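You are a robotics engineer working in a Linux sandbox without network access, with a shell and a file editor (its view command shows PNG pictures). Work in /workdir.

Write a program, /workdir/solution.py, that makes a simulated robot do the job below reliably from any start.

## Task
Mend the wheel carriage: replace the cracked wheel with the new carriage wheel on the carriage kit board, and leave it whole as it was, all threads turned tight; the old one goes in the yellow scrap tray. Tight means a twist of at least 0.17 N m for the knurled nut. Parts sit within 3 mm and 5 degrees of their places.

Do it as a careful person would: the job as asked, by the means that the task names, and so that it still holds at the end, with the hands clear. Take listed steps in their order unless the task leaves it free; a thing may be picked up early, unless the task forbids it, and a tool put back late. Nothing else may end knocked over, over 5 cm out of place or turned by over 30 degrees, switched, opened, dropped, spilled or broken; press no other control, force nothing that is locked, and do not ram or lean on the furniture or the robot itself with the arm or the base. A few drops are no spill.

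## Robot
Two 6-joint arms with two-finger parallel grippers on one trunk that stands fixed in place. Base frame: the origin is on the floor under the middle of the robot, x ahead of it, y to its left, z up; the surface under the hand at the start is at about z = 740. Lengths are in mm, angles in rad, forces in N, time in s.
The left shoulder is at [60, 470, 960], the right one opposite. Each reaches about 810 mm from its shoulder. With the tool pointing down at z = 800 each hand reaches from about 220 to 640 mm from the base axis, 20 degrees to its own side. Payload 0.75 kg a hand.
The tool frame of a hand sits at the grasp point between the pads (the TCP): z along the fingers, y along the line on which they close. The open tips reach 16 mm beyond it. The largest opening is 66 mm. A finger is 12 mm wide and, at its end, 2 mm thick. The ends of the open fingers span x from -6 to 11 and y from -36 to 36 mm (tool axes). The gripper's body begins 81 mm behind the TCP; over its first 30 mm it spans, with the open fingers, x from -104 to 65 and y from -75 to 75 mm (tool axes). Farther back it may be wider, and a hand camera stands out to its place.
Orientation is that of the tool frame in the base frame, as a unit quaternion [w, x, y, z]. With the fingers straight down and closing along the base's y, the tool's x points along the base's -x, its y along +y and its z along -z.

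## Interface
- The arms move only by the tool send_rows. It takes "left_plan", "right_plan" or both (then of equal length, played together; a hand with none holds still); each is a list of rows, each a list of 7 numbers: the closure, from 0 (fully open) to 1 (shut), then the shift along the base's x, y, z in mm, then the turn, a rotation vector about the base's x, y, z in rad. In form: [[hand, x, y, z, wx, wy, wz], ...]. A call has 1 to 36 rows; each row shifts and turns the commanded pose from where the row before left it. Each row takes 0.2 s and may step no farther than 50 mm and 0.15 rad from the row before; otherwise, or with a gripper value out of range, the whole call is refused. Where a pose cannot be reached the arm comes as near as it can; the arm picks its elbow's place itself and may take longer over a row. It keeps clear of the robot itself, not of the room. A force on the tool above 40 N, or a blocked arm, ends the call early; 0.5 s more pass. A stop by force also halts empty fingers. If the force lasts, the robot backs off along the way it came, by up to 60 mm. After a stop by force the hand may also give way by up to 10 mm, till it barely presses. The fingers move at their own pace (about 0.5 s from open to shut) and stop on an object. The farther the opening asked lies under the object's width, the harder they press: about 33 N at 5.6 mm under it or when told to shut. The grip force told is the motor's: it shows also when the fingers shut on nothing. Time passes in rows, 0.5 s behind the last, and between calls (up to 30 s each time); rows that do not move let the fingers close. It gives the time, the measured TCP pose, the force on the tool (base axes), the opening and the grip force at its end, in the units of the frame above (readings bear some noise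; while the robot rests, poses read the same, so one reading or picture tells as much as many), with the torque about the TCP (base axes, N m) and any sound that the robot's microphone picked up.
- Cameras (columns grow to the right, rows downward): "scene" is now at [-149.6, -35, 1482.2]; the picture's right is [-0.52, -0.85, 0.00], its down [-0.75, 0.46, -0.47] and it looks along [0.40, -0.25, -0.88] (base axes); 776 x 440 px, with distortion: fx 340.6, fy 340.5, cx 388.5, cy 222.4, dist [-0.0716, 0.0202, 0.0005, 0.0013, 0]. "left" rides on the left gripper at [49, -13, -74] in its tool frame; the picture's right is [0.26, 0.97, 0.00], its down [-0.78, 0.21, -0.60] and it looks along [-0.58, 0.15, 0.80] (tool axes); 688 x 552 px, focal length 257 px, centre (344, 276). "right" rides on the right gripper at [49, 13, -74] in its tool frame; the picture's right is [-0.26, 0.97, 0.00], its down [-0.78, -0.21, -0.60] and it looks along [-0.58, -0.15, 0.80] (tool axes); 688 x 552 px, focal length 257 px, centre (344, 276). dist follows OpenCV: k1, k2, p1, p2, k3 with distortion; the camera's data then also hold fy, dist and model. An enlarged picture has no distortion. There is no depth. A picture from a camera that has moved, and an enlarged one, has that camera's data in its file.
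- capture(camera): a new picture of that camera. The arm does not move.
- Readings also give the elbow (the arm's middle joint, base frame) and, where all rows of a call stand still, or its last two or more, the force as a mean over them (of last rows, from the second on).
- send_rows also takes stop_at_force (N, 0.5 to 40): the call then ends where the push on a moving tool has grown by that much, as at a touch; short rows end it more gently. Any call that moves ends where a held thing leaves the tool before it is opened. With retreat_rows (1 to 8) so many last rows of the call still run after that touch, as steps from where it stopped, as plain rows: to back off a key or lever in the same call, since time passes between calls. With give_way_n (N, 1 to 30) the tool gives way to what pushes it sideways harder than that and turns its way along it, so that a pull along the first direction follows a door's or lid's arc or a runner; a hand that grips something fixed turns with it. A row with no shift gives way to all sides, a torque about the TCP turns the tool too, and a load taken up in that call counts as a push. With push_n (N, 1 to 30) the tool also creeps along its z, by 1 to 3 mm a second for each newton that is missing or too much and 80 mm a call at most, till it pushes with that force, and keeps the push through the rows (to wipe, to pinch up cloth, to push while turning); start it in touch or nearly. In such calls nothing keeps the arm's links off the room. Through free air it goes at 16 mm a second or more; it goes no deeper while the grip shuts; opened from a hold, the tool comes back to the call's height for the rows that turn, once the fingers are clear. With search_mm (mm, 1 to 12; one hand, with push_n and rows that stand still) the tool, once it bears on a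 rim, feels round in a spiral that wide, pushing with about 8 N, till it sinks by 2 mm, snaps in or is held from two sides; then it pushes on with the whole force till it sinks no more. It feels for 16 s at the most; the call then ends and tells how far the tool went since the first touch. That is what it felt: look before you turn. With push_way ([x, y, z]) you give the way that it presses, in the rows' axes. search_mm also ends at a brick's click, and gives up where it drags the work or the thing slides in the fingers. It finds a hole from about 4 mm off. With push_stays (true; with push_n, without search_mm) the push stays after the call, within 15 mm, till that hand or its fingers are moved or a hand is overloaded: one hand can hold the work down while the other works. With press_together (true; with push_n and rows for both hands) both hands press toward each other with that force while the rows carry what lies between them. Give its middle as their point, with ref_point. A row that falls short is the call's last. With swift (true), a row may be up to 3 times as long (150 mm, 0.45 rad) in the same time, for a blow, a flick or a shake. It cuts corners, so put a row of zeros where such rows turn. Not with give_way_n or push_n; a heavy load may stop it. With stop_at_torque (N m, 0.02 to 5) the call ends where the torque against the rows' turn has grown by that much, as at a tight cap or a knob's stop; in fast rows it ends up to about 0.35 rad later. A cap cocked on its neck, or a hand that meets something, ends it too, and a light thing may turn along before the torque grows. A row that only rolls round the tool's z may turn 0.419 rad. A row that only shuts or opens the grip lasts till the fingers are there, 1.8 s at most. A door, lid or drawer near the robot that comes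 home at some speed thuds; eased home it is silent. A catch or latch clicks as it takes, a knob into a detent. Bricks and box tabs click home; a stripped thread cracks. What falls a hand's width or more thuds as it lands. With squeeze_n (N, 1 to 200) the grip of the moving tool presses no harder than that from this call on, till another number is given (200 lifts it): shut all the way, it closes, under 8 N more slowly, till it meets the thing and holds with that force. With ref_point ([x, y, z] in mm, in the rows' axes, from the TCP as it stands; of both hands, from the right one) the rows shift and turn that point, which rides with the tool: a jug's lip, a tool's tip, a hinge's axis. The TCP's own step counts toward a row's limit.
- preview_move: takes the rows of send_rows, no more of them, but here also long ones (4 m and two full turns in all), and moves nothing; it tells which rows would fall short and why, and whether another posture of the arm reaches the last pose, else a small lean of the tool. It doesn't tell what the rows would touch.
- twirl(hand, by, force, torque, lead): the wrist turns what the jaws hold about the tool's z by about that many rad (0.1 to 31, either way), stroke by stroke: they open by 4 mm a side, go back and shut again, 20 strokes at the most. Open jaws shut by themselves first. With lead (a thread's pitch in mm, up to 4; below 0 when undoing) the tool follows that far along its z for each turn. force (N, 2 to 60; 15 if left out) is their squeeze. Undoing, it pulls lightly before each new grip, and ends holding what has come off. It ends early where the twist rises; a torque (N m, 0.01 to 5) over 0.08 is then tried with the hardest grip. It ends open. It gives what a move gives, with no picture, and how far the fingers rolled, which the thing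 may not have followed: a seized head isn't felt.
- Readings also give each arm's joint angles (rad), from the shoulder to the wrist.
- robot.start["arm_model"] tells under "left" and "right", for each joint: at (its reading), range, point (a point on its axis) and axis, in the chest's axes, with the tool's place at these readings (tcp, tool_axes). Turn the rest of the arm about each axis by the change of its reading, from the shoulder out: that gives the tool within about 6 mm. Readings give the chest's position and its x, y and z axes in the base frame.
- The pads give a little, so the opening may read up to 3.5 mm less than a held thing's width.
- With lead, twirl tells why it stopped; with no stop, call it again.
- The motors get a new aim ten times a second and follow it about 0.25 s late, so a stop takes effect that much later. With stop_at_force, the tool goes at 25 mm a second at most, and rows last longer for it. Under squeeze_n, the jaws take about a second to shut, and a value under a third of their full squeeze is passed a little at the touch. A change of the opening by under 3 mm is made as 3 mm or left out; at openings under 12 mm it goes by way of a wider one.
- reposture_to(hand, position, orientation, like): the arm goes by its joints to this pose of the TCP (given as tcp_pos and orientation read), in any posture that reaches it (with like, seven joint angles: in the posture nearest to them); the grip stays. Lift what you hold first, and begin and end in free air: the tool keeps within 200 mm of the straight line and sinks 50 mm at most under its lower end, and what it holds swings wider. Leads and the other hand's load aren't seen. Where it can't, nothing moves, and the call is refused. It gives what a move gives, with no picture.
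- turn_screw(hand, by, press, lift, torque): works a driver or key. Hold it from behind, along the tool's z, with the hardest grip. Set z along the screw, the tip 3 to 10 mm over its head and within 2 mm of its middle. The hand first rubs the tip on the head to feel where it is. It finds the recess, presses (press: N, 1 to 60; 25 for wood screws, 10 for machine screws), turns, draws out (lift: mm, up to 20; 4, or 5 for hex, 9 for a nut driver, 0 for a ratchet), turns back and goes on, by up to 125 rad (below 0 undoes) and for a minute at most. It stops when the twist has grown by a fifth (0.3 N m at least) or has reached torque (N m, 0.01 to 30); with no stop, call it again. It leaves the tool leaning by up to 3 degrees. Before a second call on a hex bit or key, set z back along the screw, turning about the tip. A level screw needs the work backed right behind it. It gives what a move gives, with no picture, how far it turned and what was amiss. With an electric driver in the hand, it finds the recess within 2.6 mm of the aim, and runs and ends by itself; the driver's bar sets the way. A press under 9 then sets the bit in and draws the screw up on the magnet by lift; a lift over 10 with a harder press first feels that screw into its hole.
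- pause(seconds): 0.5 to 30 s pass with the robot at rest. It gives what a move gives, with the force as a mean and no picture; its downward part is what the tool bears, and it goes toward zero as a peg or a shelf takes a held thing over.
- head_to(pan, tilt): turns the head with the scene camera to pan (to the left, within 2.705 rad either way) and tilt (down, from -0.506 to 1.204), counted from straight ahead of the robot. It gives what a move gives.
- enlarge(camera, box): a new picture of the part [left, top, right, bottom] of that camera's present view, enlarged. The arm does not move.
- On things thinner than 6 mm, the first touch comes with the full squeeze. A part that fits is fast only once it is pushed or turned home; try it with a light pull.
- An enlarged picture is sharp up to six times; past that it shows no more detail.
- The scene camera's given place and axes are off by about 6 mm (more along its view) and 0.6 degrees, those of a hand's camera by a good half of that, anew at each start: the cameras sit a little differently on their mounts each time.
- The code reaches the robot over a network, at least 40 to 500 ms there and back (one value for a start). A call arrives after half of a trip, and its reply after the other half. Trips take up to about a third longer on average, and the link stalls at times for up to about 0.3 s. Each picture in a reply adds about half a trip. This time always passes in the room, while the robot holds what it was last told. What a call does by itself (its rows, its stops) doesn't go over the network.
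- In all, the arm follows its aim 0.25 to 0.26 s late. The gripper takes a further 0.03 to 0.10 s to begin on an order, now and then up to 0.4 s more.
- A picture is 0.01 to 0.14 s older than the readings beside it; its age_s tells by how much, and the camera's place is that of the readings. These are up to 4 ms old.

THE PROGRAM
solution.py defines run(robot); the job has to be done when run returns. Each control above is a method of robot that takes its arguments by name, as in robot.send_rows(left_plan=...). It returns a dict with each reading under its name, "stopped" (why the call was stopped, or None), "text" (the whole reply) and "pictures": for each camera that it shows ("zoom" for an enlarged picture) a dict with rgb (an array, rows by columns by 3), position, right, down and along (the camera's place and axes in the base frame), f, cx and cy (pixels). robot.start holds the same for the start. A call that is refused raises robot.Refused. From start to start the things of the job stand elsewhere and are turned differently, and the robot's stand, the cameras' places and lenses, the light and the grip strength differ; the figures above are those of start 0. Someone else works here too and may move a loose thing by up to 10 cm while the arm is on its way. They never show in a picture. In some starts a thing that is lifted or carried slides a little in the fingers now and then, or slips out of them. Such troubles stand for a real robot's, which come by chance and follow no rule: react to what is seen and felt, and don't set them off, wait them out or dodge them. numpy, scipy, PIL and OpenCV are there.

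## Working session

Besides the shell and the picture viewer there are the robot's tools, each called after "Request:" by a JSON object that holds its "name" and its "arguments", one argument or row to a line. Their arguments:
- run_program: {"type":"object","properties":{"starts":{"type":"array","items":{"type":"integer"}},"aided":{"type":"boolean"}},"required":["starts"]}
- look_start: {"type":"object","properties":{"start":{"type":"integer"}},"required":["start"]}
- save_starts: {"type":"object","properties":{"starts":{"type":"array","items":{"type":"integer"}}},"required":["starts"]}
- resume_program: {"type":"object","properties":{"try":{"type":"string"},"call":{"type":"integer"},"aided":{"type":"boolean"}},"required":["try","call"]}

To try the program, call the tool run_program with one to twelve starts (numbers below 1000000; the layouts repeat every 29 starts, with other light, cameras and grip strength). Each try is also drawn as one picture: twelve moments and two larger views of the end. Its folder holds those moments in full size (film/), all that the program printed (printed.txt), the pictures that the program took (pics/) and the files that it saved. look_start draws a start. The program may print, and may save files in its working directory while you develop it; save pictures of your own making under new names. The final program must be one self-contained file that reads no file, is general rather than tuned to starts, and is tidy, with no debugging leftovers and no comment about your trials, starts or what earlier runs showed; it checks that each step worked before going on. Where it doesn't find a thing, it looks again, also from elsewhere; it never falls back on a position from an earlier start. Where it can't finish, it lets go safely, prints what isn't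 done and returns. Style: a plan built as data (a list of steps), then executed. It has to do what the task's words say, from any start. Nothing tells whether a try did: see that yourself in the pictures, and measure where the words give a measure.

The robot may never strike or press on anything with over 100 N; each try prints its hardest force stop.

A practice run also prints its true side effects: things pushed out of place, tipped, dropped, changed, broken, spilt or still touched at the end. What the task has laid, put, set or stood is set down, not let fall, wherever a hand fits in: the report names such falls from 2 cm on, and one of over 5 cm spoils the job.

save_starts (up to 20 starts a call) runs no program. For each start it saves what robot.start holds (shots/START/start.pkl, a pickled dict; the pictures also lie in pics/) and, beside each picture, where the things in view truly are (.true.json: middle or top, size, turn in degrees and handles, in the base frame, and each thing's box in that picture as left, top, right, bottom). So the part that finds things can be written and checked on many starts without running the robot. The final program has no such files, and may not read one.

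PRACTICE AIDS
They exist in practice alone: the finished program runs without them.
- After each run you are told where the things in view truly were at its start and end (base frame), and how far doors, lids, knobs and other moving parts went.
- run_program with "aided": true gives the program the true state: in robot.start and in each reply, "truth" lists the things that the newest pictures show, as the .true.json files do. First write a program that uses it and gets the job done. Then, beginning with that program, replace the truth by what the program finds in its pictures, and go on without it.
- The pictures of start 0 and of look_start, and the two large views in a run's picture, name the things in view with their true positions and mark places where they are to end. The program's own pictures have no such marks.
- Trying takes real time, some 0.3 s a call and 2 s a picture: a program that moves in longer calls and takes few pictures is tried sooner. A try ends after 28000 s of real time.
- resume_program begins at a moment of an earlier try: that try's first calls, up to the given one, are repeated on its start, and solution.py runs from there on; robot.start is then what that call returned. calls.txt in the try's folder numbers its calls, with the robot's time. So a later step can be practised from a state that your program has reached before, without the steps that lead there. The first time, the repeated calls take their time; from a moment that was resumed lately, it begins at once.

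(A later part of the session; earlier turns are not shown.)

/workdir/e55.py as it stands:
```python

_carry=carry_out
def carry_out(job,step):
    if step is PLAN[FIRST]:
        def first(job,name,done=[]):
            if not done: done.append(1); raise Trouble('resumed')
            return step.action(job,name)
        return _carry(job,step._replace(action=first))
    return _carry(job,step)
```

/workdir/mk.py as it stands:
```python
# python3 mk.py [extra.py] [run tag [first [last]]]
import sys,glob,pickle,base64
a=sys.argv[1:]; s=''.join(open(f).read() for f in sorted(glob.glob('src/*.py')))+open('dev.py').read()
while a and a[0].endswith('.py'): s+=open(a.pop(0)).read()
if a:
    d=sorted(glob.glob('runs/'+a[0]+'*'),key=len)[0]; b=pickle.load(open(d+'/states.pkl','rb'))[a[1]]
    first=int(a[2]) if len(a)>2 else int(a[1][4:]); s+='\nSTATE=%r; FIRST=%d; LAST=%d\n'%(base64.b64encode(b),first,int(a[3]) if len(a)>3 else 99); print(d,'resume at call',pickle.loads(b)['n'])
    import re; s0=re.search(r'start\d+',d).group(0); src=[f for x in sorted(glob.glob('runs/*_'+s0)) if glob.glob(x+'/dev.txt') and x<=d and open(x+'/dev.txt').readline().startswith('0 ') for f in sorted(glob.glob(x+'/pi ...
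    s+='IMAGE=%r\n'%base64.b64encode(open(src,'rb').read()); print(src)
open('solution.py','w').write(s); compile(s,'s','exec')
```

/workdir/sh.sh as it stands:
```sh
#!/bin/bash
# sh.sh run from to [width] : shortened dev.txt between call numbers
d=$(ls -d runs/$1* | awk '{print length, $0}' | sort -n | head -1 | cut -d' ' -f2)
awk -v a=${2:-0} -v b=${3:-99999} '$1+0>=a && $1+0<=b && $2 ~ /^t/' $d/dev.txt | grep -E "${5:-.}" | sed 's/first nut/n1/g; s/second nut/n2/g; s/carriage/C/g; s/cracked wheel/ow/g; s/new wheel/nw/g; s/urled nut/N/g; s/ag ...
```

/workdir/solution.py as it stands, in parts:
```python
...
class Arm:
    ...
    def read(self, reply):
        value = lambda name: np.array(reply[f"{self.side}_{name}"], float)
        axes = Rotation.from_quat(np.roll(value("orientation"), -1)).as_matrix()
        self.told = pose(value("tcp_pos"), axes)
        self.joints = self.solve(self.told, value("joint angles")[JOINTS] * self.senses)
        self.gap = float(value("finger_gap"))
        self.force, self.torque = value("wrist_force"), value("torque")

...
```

```bash
cd /workdir; python3 mk.py e55.py 058_start147 trouble390 9 11
```

```text
runs/058_start147 resume at call 390
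runs/058_start147/pics/005_zoom.png
```

Request:
{"name": "resume_program", "arguments": {
  "try": "058_start147",
  "call": 390,
  "aided": true
}}

```text
start 147: the program ran to its end; ended at 1062 s after 188 calls; force stops 0; side effects: none; picture: runs/064_start147/film.png
truly, at the start (base frame, mm): carriage plate middle [373.0, 8.0, 776.0], turned -110.0 degrees; carriage wheel middle [366.0, -149.0, 766.0], turned -88.0 degrees; carriage cover middle [373.0, 8.0, 789.0], turned -110.0 degrees; knurled nut middle [389.0, 54.0, 792.0], turned -110.0 degrees; knurled nut middle [356.0, -37.0, 792.0], turned -110.0 degrees; cracked wheel middle [355.0, 15.0, 772.0], turned -110.0 degrees; yellow scrap tray top [352.0, -234.0, 756.0], turned -62.0 degrees; scrap tray middle [352.0, -234.0, 765.0], turned -62.0 degrees; carriage kit board middle [402.0, -8.0, 752.0], turned -88.0 degrees
truly, at the end (base frame, mm): carriage plate middle [339.0, -50.0, 776.0], turned -110.0 degrees; carriage wheel middle [363.0, -38.0, 772.0], turned -110.0 degrees; carriage wheel middle [321.0, -44.0, 772.0], turned -110.0 degrees; carriage cover middle [339.0, -50.0, 789.0], turned -110.0 degrees; knurled nut middle [355.0, -5.0, 792.0], turned -117.0 degrees; knurled nut middle [308.0, -153.0, 759.0], turned -159.0 degrees; cracked wheel middle [352.0, -236.0, 761.0], turned -125.0 degrees; yellow scrap tray top [352.0, -234.0, 756.0], turned -62.0 degrees; carriage kit board middle [402.0, -8.0, 752.0], turned -88.0 degrees; scrap tray middle [352.0, -234.0, 765.0], turned -62.0 degrees; leaflet middle [711.0, -74.0, 873.0], turned -80.0 degrees
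Trying to put the first nut back: resumed
```

```bash
cd /workdir && ./sh.sh 064 0 9999 130 "TROUBLE|room|pinch up|facing|put|wrench|===" | head -20; python3 mk.py e55.py 061_start163 trouble180 3 4
```

```text
390 === step 9 put the n1 back
390 TROUBLE resumed
404 finger room -2.9332901226695327 7.070384647456535
414 pinch upended n1 13.3 [2.21 0. 30.24]
423 put upended n1 [-1.8 -1.5 -0.86] [-2.7 -1.4 -0.5]
434 pinch upended n1 22.9 [-0.39 0. 23.4]
437 facing -0.9999959508084971
444 put upended n1 [0.55 0.43 -0.39] [-1.2 -0.6 0.4]
548 === step 10 tighten the n1
551 wrenched -2.40 [-0.4 -2.1 5.3] [-0.09 0.09 0.26] {'stop_at_torque': 0.30000000000000004} False
559 wrenched -2.40 [-0.8 -4.3 5.4] [0.02 -0.09 0.26] {'stop_at_torque': 0.30000000000000004} False
567 wrenched -2.40 [3.1 1.8 7.5] [-0.11 0.03 0.29] {'stop_at_torque': 0.27} False
576 wrenched -2.63 [-1.5 -0.8 0.2] [0.02 -0.07 -0.28] {'stop_at_torque': 0.2} True
578 === end
runs/061_start163 resume at call 180
runs/061_start163/pics/005_zoom.png
```

Request:
{"name": "resume_program", "arguments": {
  "try": "061_start163",
  "call": 180,
  "aided": true
}}

```text
start 163: the program ran to its end; ended at 391 s after 37 calls; force stops 0; side effects: none; picture: runs/065_start163/film.png
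truly, at the start (base frame, mm): carriage plate middle [463.0, 75.0, 776.0], turned -110.0 degrees; carriage wheel middle [402.0, -209.0, 766.0], turned -86.0 degrees; carriage cover middle [463.0, 75.0, 789.0], turned -110.0 degrees; knurled nut middle [479.0, 120.0, 792.0], turned -110.0 degrees; knurled nut middle [447.0, 30.0, 792.0], turned -110.0 degrees; cracked wheel middle [445.0, 81.0, 772.0], turned -110.0 degrees; yellow scrap tray top [344.0, -46.0, 756.0], turned -90.0 degrees; scrap tray middle [344.0, -46.0, 765.0], turned -90.0 degrees; carriage kit board middle [433.0, -66.0, 752.0], turned -86.0 degrees; leaflet middle [750.0, 15.0, 873.0], turned -101.0 degrees
truly, at the end (base frame, mm): carriage plate middle [441.0, 96.0, 776.0], turned -112.0 degrees; carriage wheel middle [402.0, -209.0, 766.0], turned -86.0 degrees; carriage cover middle [441.0, 96.0, 789.0], turned -113.0 degrees; knurled nut middle [470.0, 202.0, 759.0], turned -157.0 degrees; knurled nut middle [371.0, 119.0, 759.0], turned 164.0 degrees; cracked wheel middle [423.0, 103.0, 772.0], turned -112.0 degrees; yellow scrap tray top [344.0, -47.0, 756.0], turned -90.0 degrees; scrap tray middle [344.0, -47.0, 765.0], turned -90.0 degrees; carriage kit board middle [433.0, -67.0, 752.0], turned -86.0 degrees; leaflet middle [750.0, 15.0, 873.0], turned -101.0 degrees
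Trying to take off the second nut: resumed
```

```bash
cd /workdir && python3 mk.py 061_start163 step13
```

```text
runs/061_start163 resume at call 721
runs/061_start163/pics/005_zoom.png
```

Request:
{"name": "resume_program", "arguments": {
  "try": "061_start163",
  "call": 721,
  "aided": true
}}

```text
start 163: the program ran to its end; ended at 1293 s after 32 calls; force stops 0; side effects: none; picture: runs/066_start163/film.png
truly, at the start (base frame, mm): carriage plate middle [463.0, 75.0, 776.0], turned -110.0 degrees; carriage wheel middle [402.0, -209.0, 766.0], turned -86.0 degrees; carriage cover middle [463.0, 75.0, 789.0], turned -110.0 degrees; knurled nut middle [479.0, 120.0, 792.0], turned -110.0 degrees; knurled nut middle [447.0, 30.0, 792.0], turned -110.0 degrees; cracked wheel middle [445.0, 81.0, 772.0], turned -110.0 degrees; yellow scrap tray top [344.0, -46.0, 756.0], turned -90.0 degrees; scrap tray middle [344.0, -46.0, 765.0], turned -90.0 degrees; carriage kit board middle [433.0, -66.0, 752.0], turned -86.0 degrees; leaflet middle [750.0, 15.0, 873.0], turned -101.0 degrees
truly, at the end (base frame, mm): carriage plate middle [463.0, 75.0, 776.0], turned -110.0 degrees; carriage wheel middle [487.0, 88.0, 772.0], turned -110.0 degrees; carriage wheel middle [473.0, 50.0, 772.0], turned -110.0 degrees; carriage wheel middle [446.0, 82.0, 772.0], turned -86.0 degrees; carriage cover middle [463.0, 75.0, 789.0], turned -110.0 degrees; knurled nut middle [480.0, 120.0, 792.0], turned -108.0 degrees; knurled nut middle [447.0, 30.0, 792.0], turned -92.0 degrees; cracked wheel middle [342.0, -41.0, 761.0], turned -43.0 degrees; yellow scrap tray top [344.0, -47.0, 756.0], turned -90.0 degrees; scrap tray middle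 [344.0, -47.0, 765.0], turned -90.0 degrees
```

```bash
cd /workdir && ./sh.sh 066 0 9999 130 "TROUBLE|final|===" ; python3 mk.py 058_start150 step12 12 13
```

```text
721 === step 13 stand the C where it stood
744 === step 14 look the work over and take the hands away
748 final n1 33.72574747362273
752 final n2 33.75096436052718
753 === end
runs/058_start150 resume at call 646
runs/058_start150/pics/004_zoom.png
```

Request:
{"name": "resume_program", "arguments": {
  "try": "058_start150",
  "call": 646,
  "aided": true
}}

```text
start 150: the program ran to its end; ended at 1202 s after 61 calls; force stops 0; side effects: none; picture: runs/067_start150/film.png
truly, at the start (base frame, mm): carriage plate middle [465.0, 54.0, 776.0], turned -105.0 degrees; carriage wheel middle [413.0, -187.0, 766.0], turned -90.0 degrees; carriage cover middle [465.0, 54.0, 789.0], turned -105.0 degrees; knurled nut middle [477.0, 101.0, 792.0], turned -105.0 degrees; knurled nut middle [452.0, 8.0, 792.0], turned -105.0 degrees; cracked wheel middle [446.0, 59.0, 772.0], turned -105.0 degrees; yellow scrap tray top [538.0, -92.0, 756.0], turned 48.0 degrees; carriage kit board middle [454.0, -48.0, 752.0], turned -90.0 degrees; scrap tray middle [538.0, -92.0, 765.0], turned 48.0 degrees
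truly, at the end (base frame, mm): carriage plate middle [413.0, 72.0, 776.0], turned -64.0 degrees; carriage wheel middle [420.0, 98.0, 772.0], turned -65.0 degrees; carriage wheel middle [396.0, 64.0, 772.0], turned -102.0 degrees; carriage cover middle [412.0, 72.0, 789.0], turned -64.0 degrees; knurled nut middle [392.0, 116.0, 792.0], turned -77.0 degrees; knurled nut middle [433.0, 29.0, 792.0], turned -55.0 degrees; cracked wheel middle [536.0, -94.0, 761.0], turned -112.0 degrees; yellow scrap tray top [539.0, -92.0, 756.0], turned 48.0 degrees; carriage kit board middle [454.0, -48.0, 752.0], turned -90.0 degrees; scrap tray middle [539.0, -92.0, 765.0], turned 48.0 degrees; leaflet middle [738.0, -108.0, 873.0], turned -90.0 degrees
```

```bash
cd /workdir; ./sh.sh 067 0 9999 150 "TROUBLE|wrenched|rolled|P\[|===" ; python3 fin.py; wc -l solution.py
```

```text
646 === step 12 tighten the n2
649 wrenched -2.42 [-6.6 7.5 8.] [-0.16 -0.25 0.12] {'stop_at_torque': 0.30000000000000004} False
657 rolled 1.79 [-8.3 9.7 0.] [-0.39 -0.24 -0.09]
674 wrenched -2.42 [-3.3 1.2 6.8] [-0.18 -0.07 0.13] {'stop_at_torque': 0.30000000000000004} False
682 rolled -2.81 [-5.1 7.9 0.6] [-0.11 -0.06 -0.21]
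705 wrenched -2.43 [-7.1 8.6 0.2] [-0.23 -0.22 -0.03] {'stop_at_torque': 0.27} True
707 === end
1564 lines; too long: []
1564 solution.py
```

```bash
cd /workdir && cp solution.py final_e.py && rm -rf src_e && cp -r src src_e; grep -nE "robot\.say|robot\.tr\(|self\.notes|truth|open\(|pickle" solution.py | head; python3 -m pyflakes solution.py 2>&1 | head -5; python3 -c "import ast;ast.parse(open('/workdir/solution.py').read());import sys;sys.path.insert(0,'/workdir');import solution;print(len(solution.PLAN))"
```

```text
1430:    def stand_in_the_open(self, name):
1453:        self.stand_in_the_open(name)
python3.13: No module named pyflakes
15
```

Request:
{"name": "run_program", "arguments": {
  "starts": [165,166,167,168,169,170,171,172,173,174,175,176]
}}

```text
start 165: the program ran to its end; ended at 1062 s after 644 calls; force stops 0; side effects: none; picture: runs/068_start165/film.png
truly, at the start (base frame, mm): carriage plate middle [412.0, 6.0, 776.0], turned -48.0 degrees; carriage wheel middle [374.0, -194.0, 766.0], turned -87.0 degrees; carriage cover middle [412.0, 6.0, 789.0], turned -48.0 degrees; knurled nut middle [380.0, 42.0, 792.0], turned -48.0 degrees; knurled nut middle [444.0, -29.0, 792.0], turned -48.0 degrees; cracked wheel middle [398.0, -6.0, 772.0], turned -48.0 degrees; yellow scrap tray top [504.0, -129.0, 756.0], turned -114.0 degrees; scrap tray middle [504.0, -129.0, 765.0], turned -114.0 degrees; carriage kit board middle [407.0, -52.0, 752.0], turned -87.0 degrees; leaflet middle [721.0, -34.0, 873.0], turned -94.0 degrees
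truly, at the end (base frame, mm): carriage plate middle [410.0, 9.0, 776.0], turned -48.0 degrees; carriage wheel middle [410.0, 36.0, 772.0], turned -48.0 degrees; carriage wheel middle [437.0, 6.0, 772.0], turned -49.0 degrees; carriage wheel middle [396.0, -4.0, 772.0], turned -131.0 degrees; carriage cover middle [411.0, 9.0, 789.0], turned -49.0 degrees; knurled nut middle [379.0, 45.0, 792.0], turned 49.0 degrees; knurled nut middle [442.0, -27.0, 792.0], turned 50.0 degrees; cracked wheel middle [499.0, -135.0, 761.0], turned -83.0 degrees; yellow scrap tray top [504.0, -129.0, 756.0], turned -114.0 degrees; scrap tray middle [504.0, -129.0, 765.0], turned -114.0 degrees
The carriage is mended and the cracked wheel lies in the scrap tray.

start 166: the program ran to its end; ended at 1134 s after 600 calls; force stops 0; side effects: none; picture: runs/068_start166/film.png
truly, at the start (base frame, mm): carriage plate middle [420.0, -6.0, 776.0], turned -146.0 degrees; carriage wheel middle [446.0, -9.0, 772.0], turned -146.0 degrees; carriage wheel middle [413.0, -32.0, 772.0], turned -146.0 degrees; carriage wheel middle [332.0, -224.0, 766.0], turned -91.0 degrees; carriage cover middle [420.0, -6.0, 789.0], turned -146.0 degrees; knurled nut middle [459.0, 22.0, 792.0], turned -146.0 degrees; knurled nut middle [380.0, -33.0, 792.0], turned -146.0 degrees; cracked wheel middle [409.0, 10.0, 772.0], turned -146.0 degrees; yellow scrap tray top [324.0, -308.0, 756.0], turned -111.0 degrees; scrap tray middle [324.0, -308.0, 765.0], turned -111.0 degrees; carriage kit board middle [375.0, -85.0, 752.0], turned -91.0 degrees; leaflet middle [669.0, -65.0, 873.0], turned -80.0 degrees
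truly, at the end (base frame, mm): carriage plate middle [420.0, -5.0, 776.0], turned -146.0 degrees; carriage wheel middle [446.0, -9.0, 772.0], turned -146.0 degrees; carriage wheel middle [414.0, -31.0, 772.0], turned -145.0 degrees; carriage wheel middle [409.0, 11.0, 772.0], turned -139.0 degrees; carriage cover middle [420.0, -5.0, 789.0], turned -145.0 degrees; knurled nut middle [459.0, 22.0, 792.0], turned -48.0 degrees; knurled nut middle [380.0, -32.0, 792.0], turned -45.0 degrees; cracked wheel middle [323.0, -311.0, 761.0], turned -168.0 degrees; yellow scrap tray top [325.0, -308.0, 756.0], turned -111.0 degrees; scrap tray middle [325.0, -308.0, 765.0], turned -111.0 degrees; carriage kit board middle [375.0, -85.0, 752.0], turned -91.0 degrees
The carriage is mended and the cracked wheel lies in the scrap tray.

start 167: the program ran to its end; ended at 1100 s after 604 calls; force stops 0; side effects: none; picture: runs/068_start167/film.png
truly, at the start (base frame, mm): carriage plate middle [413.0, -24.0, 776.0], turned -103.0 degrees; carriage wheel middle [368.0, -206.0, 766.0], turned -89.0 degrees; carriage cover middle [413.0, -24.0, 789.0], turned -103.0 degrees; knurled nut middle [423.0, 23.0, 792.0], turned -103.0 degrees; knurled nut middle [402.0, -71.0, 792.0], turned -103.0 degrees; cracked wheel middle [394.0, -20.0, 772.0], turned -103.0 degrees; yellow scrap tray top [484.0, -165.0, 756.0], turned 74.0 degrees; scrap tray middle [484.0, -165.0, 765.0], turned 74.0 degrees; carriage kit board middle [407.0, -65.0, 752.0], turned -89.0 degrees; leaflet middle [705.0, -76.0, 873.0], turned -79.0 degrees
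truly, at the end (base frame, mm): carriage plate middle [414.0, -22.0, 776.0], turned -103.0 degrees; carriage wheel middle [427.0, -45.0, 772.0], turned -103.0 degrees; carriage wheel middle [396.0, -18.0, 773.0], turned -66.0 degrees; carriage cover middle [414.0, -21.0, 789.0], turned -103.0 degrees; knurled nut middle [425.0, 25.0, 792.0], turned -24.0 degrees; knurled nut middle [404.0, -68.0, 792.0], turned 4.0 degrees; cracked wheel middle [480.0, -168.0, 761.0], turned -117.0 degrees; yellow scrap tray top [484.0, -164.0, 756.0], turned 74.0 degrees; scrap tray middle [484.0, -164.0, 765.0], turned 74.0 degrees; carriage kit board middle [407.0, -65.0, 752.0], turned -89.0 degrees
The carriage is mended and the cracked wheel lies in the scrap tray.

start 168: the program ran to its end; ended at 1127 s after 578 calls; force stops 0; side effects: none; picture: runs/068_start168/film.png
truly, at the start (base frame, mm): carriage plate middle [436.0, -18.0, 776.0], turned -147.0 degrees; carriage wheel middle [463.0, -22.0, 772.0], turned -147.0 degrees; carriage wheel middle [429.0, -44.0, 772.0], turned -147.0 degrees; carriage wheel middle [375.0, -212.0, 766.0], turned -91.0 degrees; carriage cover middle [436.0, -18.0, 789.0], turned -147.0 degrees; knurled nut middle [476.0, 8.0, 792.0], turned -147.0 degrees; knurled nut middle [396.0, -45.0, 792.0], turned -147.0 degrees; cracked wheel middle [426.0, -2.0, 772.0], turned -147.0 degrees; yellow scrap tray top [472.0, -217.0, 756.0], turned -1.0 degrees; scrap tray middle [472.0, -217.0, 765.0], turned -1.0 degrees; carriage kit board middle [417.0, -73.0, 752.0], turned -91.0 degrees; leaflet middle [722.0, -97.0, 873.0], turned -90.0 degrees
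truly, at the end (base frame, mm): carriage plate middle [437.0, -20.0, 776.0], turned -147.0 degrees; carriage wheel middle [463.0, -24.0, 772.0], turned -147.0 degrees; carriage wheel middle [430.0, -46.0, 772.0], turned -147.0 degrees; carriage wheel middle [426.0, -4.0, 773.0], turned -21.0 degrees; carriage cover middle [437.0, -21.0, 789.0], turned -147.0 degrees; knurled nut middle [477.0, 6.0, 792.0], turned -45.0 degrees; knurled nut middle [396.0, -46.0, 792.0], turned -46.0 degrees; cracked wheel middle [464.0, -221.0, 761.0], turned -168.0 degrees; yellow scrap tray top [472.0, -217.0, 756.0], turned -1.0 degrees; scrap tray middle [472.0, -217.0, 765.0], turned -1.0 degrees; carriage kit board middle [417.0, -73.0, 752.0], turned -91.0 degrees
The carriage is mended and the cracked wheel lies in the scrap tray.

start 169: the program ran to its end; ended at 1100 s after 609 calls; force stops 0; side effects: none; picture: runs/068_start169/film.png
truly, at the start (base frame, mm): carriage plate middle [367.0, -11.0, 776.0], turned -65.0 degrees; carriage wheel middle [401.0, -190.0, 766.0], turned -88.0 degrees; carriage cover middle [367.0, -11.0, 789.0], turned -65.0 degrees; knurled nut middle [347.0, 33.0, 792.0], turned -65.0 degrees; knurled nut middle [387.0, -54.0, 792.0], turned -65.0 degrees; cracked wheel middle [349.0, -18.0, 772.0], turned -65.0 degrees; yellow scrap tray top [535.0, -126.0, 756.0], turned 135.0 degrees; carriage kit board middle [436.0, -48.0, 752.0], turned -88.0 degrees; scrap tray middle [535.0, -126.0, 765.0], turned 135.0 degrees; leaflet middle [737.0, -49.0, 873.0], turned -88.0 degrees
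truly, at the end (base frame, mm): carriage plate middle [367.0, -12.0, 776.0], turned -67.0 degrees; carriage wheel middle [350.0, -19.0, 772.0], turned -44.0 degrees; carriage cover middle [367.0, -11.0, 789.0], turned -66.0 degrees; knurled nut middle [348.0, 32.0, 792.0], turned 20.0 degrees; knurled nut middle [386.0, -56.0, 792.0], turned 36.0 degrees; cracked wheel middle [530.0, -130.0, 761.0], turned -86.0 degrees; yellow scrap tray top [535.0, -126.0, 756.0], turned 135.0 degrees
The carriage is mended and the cracked wheel lies in the scrap tray.

start 170: the program ran to its end; ended at 1254 s after 590 calls; force stops 0; side effects: none; picture: runs/068_start170/film.png
truly, at the start (base frame, mm): carriage plate middle [379.0, 44.0, 776.0], turned -86.0 degrees; carriage wheel middle [406.0, -160.0, 766.0], turned -91.0 degrees; carriage cover middle [379.0, 44.0, 789.0], turned -86.0 degrees; knurled nut middle [376.0, 92.0, 792.0], turned -86.0 degrees; knurled nut middle [383.0, -3.0, 792.0], turned -86.0 degrees; cracked wheel middle [360.0, 43.0, 772.0], turned -86.0 degrees; yellow scrap tray top [512.0, -113.0, 756.0], turned 148.0 degrees; carriage kit board middle [450.0, -21.0, 752.0], turned -91.0 degrees; scrap tray middle [512.0, -113.0, 765.0], turned 148.0 degrees
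truly, at the end (base frame, mm): carriage plate middle [379.0, 42.0, 776.0], turned -86.0 degrees; carriage wheel middle [360.0, 41.0, 772.0], turned -15.0 degrees; carriage cover middle [379.0, 42.0, 789.0], turned -86.0 degrees; knurled nut middle [375.0, 90.0, 792.0], turned 9.0 degrees; knurled nut middle [382.0, -6.0, 792.0], turned -9.0 degrees; cracked wheel middle [505.0, -118.0, 761.0], turned -109.0 degrees; yellow scrap tray top [512.0, -113.0, 756.0], turned 148.0 degrees
The carriage is mended and the cracked wheel lies in the scrap tray.

start 171: the program ran to its end; ended at 1071 s after 565 calls; force stops 0; side effects: none; picture: runs/068_start171/film.png
truly, at the start (base frame, mm): carriage plate middle [376.0, -31.0, 776.0], turned -90.0 degrees; carriage wheel middle [394.0, -11.0, 772.0], turned -90.0 degrees; carriage wheel middle [394.0, -51.0, 772.0], turned -90.0 degrees; carriage wheel middle [359.0, -176.0, 766.0], turned -86.0 degrees; carriage cover middle [376.0, -31.0, 789.0], turned -90.0 degrees; knurled nut middle [376.0, 17.0, 792.0], turned -90.0 degrees; knurled nut middle [376.0, -79.0, 792.0], turned -90.0 degrees; cracked wheel middle [357.0, -31.0, 772.0], turned -90.0 degrees; yellow scrap tray top [477.0, -155.0, 756.0], turned -87.0 degrees; scrap tray middle [477.0, -155.0, 765.0], turned -87.0 degrees; carriage kit board middle [390.0, -34.0, 752.0], turned -86.0 degrees; leaflet middle [724.0, -86.0, 873.0], turned -96.0 degrees; microfibre cloth middle [605.0, -609.0, 762.0], its own corners [[598.0, -583.0, 741.0], [566.0, -686.0, 741.0], [697.0, -632.0, 741.0], [665.0, -502.0, 741.0]], 21% lying open
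truly, at the end (base frame, mm): carriage plate middle [378.0, -29.0, 776.0], turned -91.0 degrees; carriage wheel middle [359.0, -29.0, 773.0], turned -39.0 degrees; carriage cover middle [378.0, -29.0, 789.0], turned -91.0 degrees; knurled nut middle [379.0, 19.0, 792.0], turned 13.0 degrees; knurled nut middle [378.0, -77.0, 792.0], turned 2.0 degrees; cracked wheel middle [476.0, -157.0, 761.0], turned -117.0 degrees; yellow scrap tray top [477.0, -154.0, 756.0], turned -87.0 degrees; scrap tray middle [477.0, -154.0, 765.0], turned -87.0 degrees
Trying to bring the carriage within reach: what the fingers held has slipped
The carriage is mended and the cracked wheel lies in the scrap tray.

start 172: the program ran to its end; ended at 1078 s after 605 calls; force stops 0; side effects: none; picture: runs/068_start172/film.png
truly, at the start (base frame, mm): carriage plate middle [463.0, 62.0, 776.0], turned -45.0 degrees; carriage wheel middle [377.0, -184.0, 766.0], turned -89.0 degrees; carriage cover middle [463.0, 62.0, 789.0], turned -45.0 degrees; knurled nut middle [429.0, 96.0, 792.0], turned -45.0 degrees; knurled nut middle [497.0, 28.0, 792.0], turned -45.0 degrees; yellow scrap tray top [429.0, -95.0, 756.0], turned 23.0 degrees; scrap tray middle [429.0, -95.0, 765.0], turned 23.0 degrees; carriage kit board middle [414.0, -44.0, 752.0], turned -89.0 degrees; leaflet middle [706.0, -41.0, 873.0], turned -90.0 degrees
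truly, at the end (base frame, mm): carriage plate middle [464.0, 61.0, 776.0], turned -45.0 degrees; carriage wheel middle [462.0, 88.0, 772.0], turned -45.0 degrees; carriage wheel middle [490.0, 60.0, 772.0], turned -45.0 degrees; carriage wheel middle [450.0, 48.0, 772.0], turned -144.0 degrees; carriage cover middle [464.0, 61.0, 789.0], turned -45.0 degrees; knurled nut middle [430.0, 95.0, 792.0], turned 36.0 degrees; knurled nut middle [497.0, 28.0, 792.0], turned 33.0 degrees; cracked wheel middle [426.0, -98.0, 761.0], turned -68.0 degrees; yellow scrap tray top [429.0, -95.0, 756.0], turned 23.0 degrees; scrap tray middle [429.0, -95.0, 765.0], turned 23.0 degrees
The carriage is mended and the cracked wheel lies in the scrap tray.

start 173: the program ran to its end; ended at 1022 s after 579 calls; force stops 0; side effects: none; picture: runs/068_start173/film.png
truly, at the start (base frame, mm): carriage plate middle [389.0, -55.0, 776.0], turned -123.0 degrees; carriage wheel middle [362.0, -151.0, 766.0], turned -88.0 degrees; carriage cover middle [389.0, -55.0, 789.0], turned -123.0 degrees; knurled nut middle [415.0, -15.0, 792.0], turned -123.0 degrees; knurled nut middle [363.0, -96.0, 792.0], turned -123.0 degrees; cracked wheel middle [373.0, -45.0, 772.0], turned -123.0 degrees; yellow scrap tray top [425.0, -244.0, 756.0], turned -88.0 degrees; carriage kit board middle [398.0, -10.0, 752.0], turned -88.0 degrees; scrap tray middle [425.0, -244.0, 765.0], turned -88.0 degrees; leaflet middle [724.0, -24.0, 873.0], turned -86.0 degrees
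truly, at the end (base frame, mm): carriage plate middle [389.0, -54.0, 776.0], turned -122.0 degrees; carriage wheel middle [415.0, -47.0, 772.0], turned -123.0 degrees; carriage wheel middle [394.0, -81.0, 772.0], turned -122.0 degrees; carriage wheel middle [373.0, -44.0, 773.0], turned 0.0 degrees; carriage cover middle [389.0, -55.0, 789.0], turned -123.0 degrees; knurled nut middle [415.0, -14.0, 792.0], turned -40.0 degrees; knurled nut middle [364.0, -95.0, 792.0], turned -23.0 degrees; cracked wheel middle [423.0, -247.0, 761.0], turned -152.0 degrees; yellow scrap tray top [425.0, -244.0, 756.0], turned -88.0 degrees; scrap tray middle [425.0, -244.0, 765.0], turned -88.0 degrees
The carriage is mended and the cracked wheel lies in the scrap tray.

start 174: the program ran to its end; ended at 948 s after 566 calls; force stops 0; side effects: none; picture: runs/068_start174/film.png
truly, at the start (base frame, mm): carriage plate middle [438.0, -22.0, 776.0], turned -51.0 degrees; carriage wheel middle [378.0, -207.0, 766.0], turned -88.0 degrees; carriage cover middle [438.0, -22.0, 789.0], turned -51.0 degrees; knurled nut middle [408.0, 16.0, 792.0], turned -51.0 degrees; knurled nut middle [468.0, -59.0, 792.0], turned -51.0 degrees; cracked wheel middle [423.0, -34.0, 772.0], turned -51.0 degrees; yellow scrap tray top [368.0, -298.0, 756.0], turned -124.0 degrees; scrap tray middle [368.0, -298.0, 765.0], turned -124.0 degrees; carriage kit board middle [412.0, -65.0, 752.0], turned -88.0 degrees; microfibre cloth middle [605.0, -609.0, 762.0], its own corners [[598.0, -583.0, 741.0], [566.0, -686.0, 741.0], [697.0, -632.0, 741.0], [665.0, -502.0, 741.0]], 21% lying open; leaflet middle [725.0, 0.0, 873.0], turned -90.0 degrees
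truly, at the end (base frame, mm): carriage plate middle [439.0, -21.0, 776.0], turned -51.0 degrees; carriage wheel middle [424.0, -33.0, 773.0], turned -61.0 degrees; carriage cover middle [439.0, -21.0, 789.0], turned -51.0 degrees; knurled nut middle [409.0, 16.0, 792.0], turned 49.0 degrees; knurled nut middle [469.0, -58.0, 792.0], turned 47.0 degrees; cracked wheel middle [362.0, -301.0, 761.0], turned -75.0 degrees; yellow scrap tray top [368.0, -298.0, 756.0], turned -124.0 degrees; scrap tray middle [368.0, -298.0, 765.0], turned -124.0 degrees; carriage kit board middle [412.0, -65.0, 752.0], turned -88.0 degrees
Trying to put the cover back: what the fingers held has slipped
The carriage is mended and the cracked wheel lies in the scrap tray.

start 175: the program ran to its end; ended at 1184 s after 706 calls; force stops 0; side effects: none; picture: runs/068_start175/film.png
truly, at the start (base frame, mm): carriage plate middle [435.0, 78.0, 776.0], turned -114.0 degrees; carriage wheel middle [470.0, -133.0, 766.0], turned -86.0 degrees; carriage cover middle [435.0, 78.0, 789.0], turned -114.0 degrees; knurled nut middle [455.0, 122.0, 792.0], turned -114.0 degrees; knurled nut middle [416.0, 34.0, 792.0], turned -114.0 degrees; cracked wheel middle [418.0, 86.0, 772.0], turned -114.0 degrees; yellow scrap tray top [536.0, -224.0, 756.0], turned -86.0 degrees; carriage kit board middle [501.0, 10.0, 752.0], turned -86.0 degrees; scrap tray middle [536.0, -224.0, 765.0], turned -86.0 degrees
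truly, at the end (base frame, mm): carriage plate middle [436.0, 79.0, 776.0], turned -114.0 degrees; carriage wheel middle [418.0, 86.0, 772.0], turned -37.0 degrees; carriage cover middle [435.0, 78.0, 789.0], turned -114.0 degrees; knurled nut middle [455.0, 122.0, 792.0], turned -45.0 degrees; knurled nut middle [416.0, 35.0, 792.0], turned -31.0 degrees; cracked wheel middle [531.0, -225.0, 761.0], turned -117.0 degrees; yellow scrap tray top [536.0, -224.0, 756.0], turned -86.0 degrees; scrap tray middle [536.0, -224.0, 765.0], turned -86.0 degrees; solder station middle [8.0, -740.0, 918.0], turned 90.0 degrees
Trying to put the cover back: the fingers did not close on the cover
Trying to tighten the first nut: what the fingers held has slipped
The carriage is mended and the cracked wheel lies in the scrap tray.

start 176: the program ran to its end; ended at 892 s after 558 calls; force stops 0; side effects: none; picture: runs/068_start176/film.png
truly, at the start (base frame, mm): carriage plate middle [373.0, 9.0, 776.0], turned -110.0 degrees; carriage wheel middle [366.0, -149.0, 766.0], turned -88.0 degrees; carriage cover middle [373.0, 9.0, 789.0], turned -110.0 degrees; knurled nut middle [389.0, 54.0, 792.0], turned -110.0 degrees; knurled nut middle [356.0, -37.0, 792.0], turned -110.0 degrees; cracked wheel middle [355.0, 15.0, 772.0], turned -110.0 degrees; yellow scrap tray top [352.0, -234.0, 756.0], turned -62.0 degrees; scrap tray middle [352.0, -234.0, 765.0], turned -62.0 degrees; carriage kit board middle [402.0, -8.0, 752.0], turned -88.0 degrees
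truly, at the end (base frame, mm): carriage plate middle [372.0, 2.0, 776.0], turned -109.0 degrees; carriage wheel middle [395.0, 15.0, 772.0], turned -108.0 degrees; carriage wheel middle [382.0, -23.0, 772.0], turned -109.0 degrees; carriage wheel middle [354.0, 8.0, 772.0], turned -91.0 degrees; carriage cover middle [372.0, 2.0, 789.0], turned -109.0 degrees; knurled nut middle [388.0, 47.0, 792.0], turned -11.0 degrees; knurled nut middle [356.0, -43.0, 792.0], turned -24.0 degrees; cracked wheel middle [350.0, -237.0, 761.0], turned -128.0 degrees; yellow scrap tray top [353.0, -234.0, 756.0], turned -62.0 degrees; scrap tray middle [353.0, -234.0, 765.0], turned -62.0 degrees
The carriage is mended and the cracked wheel lies in the scrap tray.
```

```bash
cd /workdir; cmp solution.py final_e.py && cmp solution.py runs/068_start175/solution.py && echo same; cat t43.py t45.py; head -5 runs/068_start175/calls.txt; grep -n head_to runs/068_start17[145]/calls.txt; ls runs/068_start175/film
```

```text
same
# last zoom pictures before each recovery in an unaided run
from lib import *
import sys
ims=[]
for run in sys.argv[2:]:
    d=sorted(glob.glob('runs/'+run+'*'),key=len)[0]; C=[l.split() for l in open(d+'/calls.txt')]
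    fs=sorted(glob.glob(d+'/pics/*_zoom.png'),key=lambda f:int(f.split('/')[-1].split('_')[0])); en=[int(c[0]) for c in C if c[3]=='enlarge']; M=dict(zip(en,fs)); last=0
    for i,c in enumerate(C):
        if c[3]=='head_to' and i>5:
            if i-last>12:
                ns=[n for n in en if n<int(c[0])][-int(sys.argv[1]):]; print(run,c[:2],ns,[x[3][:4] for x in C[i-12:i]])
                for n in ns:
                    im=cv2.imread(M[n]); cv2.putText(im,'%s %d'%(run[-3:],n),(10,40),0,1.3,(0,255,255),3); ims.append(im)
            last=i
grid(ims,int(sys.argv[1]),'v/a.png',0.45)
# t45.py run from to cols scale : zoom pictures of an unaided run by call number
from lib import *
import sys
def zooms(run):
    d=sorted(glob.glob('runs/'+run+'*'),key=len)[0]; C=[l.split() for l in open(d+'/calls.txt')]
    fs=sorted(glob.glob(d+'/pics/*_zoom.png'),key=lambda f:int(f.split('/')[-1].split('_')[0])); en=[int(c[0]) for c in C if c[3]=='enlarge']; return dict(zip(en,fs)),C
if __name__=='__main__':
    M,C=zooms(sys.argv[1]); a,b=int(sys.argv[2]),int(sys.argv[3]); ims=[]
    print(' '.join('%s:%s:%s'%(c[0],c[1],c[3][:3]) for c in C if a<=int(c[0])<=b))
    for n,f in M.items():
        if a<=n<=b:
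            im=cv2.imread(f); cv2.putText(im,'%d'%n,(10,40),0,1.3,(0,255,255),3); ims.append(im); print(n,np.round(json.load(open(f[:-4]+'.json'))['position']),end='; ')
    grid(ims,int(sys.argv[4]),'v/a.png',float(sys.argv[5]))
1 1.9 s reposture_to
2 3.8 s reposture_to
3 5.0 s head_to
4 5.1 s enlarge
5 10.4 s send_rows
runs/068_start171/calls.txt:3:3 5.2 s head_to
runs/068_start171/calls.txt:32:32 57.6 s head_to
runs/068_start174/calls.txt:3:3 4.8 s head_to
runs/068_start174/calls.txt:284:284 474.9 s head_to
runs/068_start174/calls.txt:286:286 477.2 s head_to
runs/068_start175/calls.txt:3:3 5.0 s head_to
runs/068_start175/calls.txt:309:309 523.8 s head_to
runs/068_start175/calls.txt:311:311 526.0 s head_to
runs/068_start175/calls.txt:464:464 784.9 s head_to
runs/068_start175/calls.txt:466:466 786.6 s head_to
00_0s.png
01_38s.png
02_77s.png
03_140s.png
04_197s.png
05_286s.png
06_399s.png
07_550s.png
08_723s.png
09_893s.png
10_1052s.png
11_1184s.png
```

View /workdir/runs/068_start175/film.png

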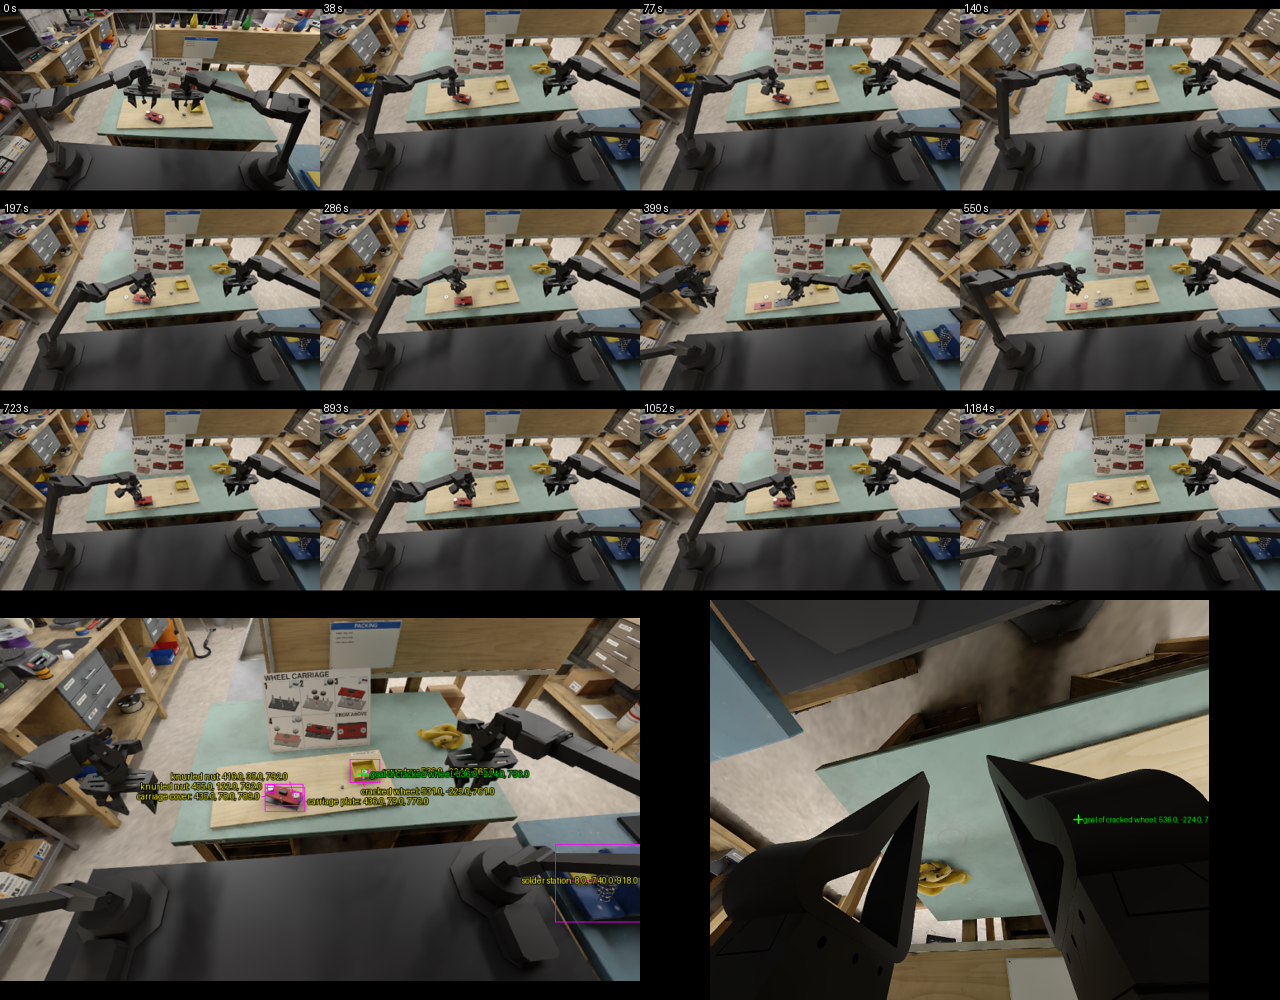

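```bash
cd /workdir && cmp solution.py final_e.py && echo identical && python3 -c "import ast;ast.parse(open('solution.py').read());print('parses')" && wc -l solution.py && grep -nE "open\(|pickle|imread|imwrite|truth|np\.load|np\.save" solution.py; grep -nE "torque" solution.py | head -30
```

```text
identical
parses
1564 solution.py
1430:    def stand_in_the_open(self, name):
1453:        self.stand_in_the_open(name)
149:        self.force, self.torque = value("wrist_force"), value("torque")
205:        if reply["stopped"] and "stop_at_torque" not in options:
1188:        stopped = arm.roll(way * STROKE, 0.16 if warily else 0.41, stop_at_torque=0.12)["stopped"]
1333:            if self.wrench(1, stop_at_torque=TIGHT + margin):
1336:            runs_free = self.arm.torque[2] < FREE_TWIST
```

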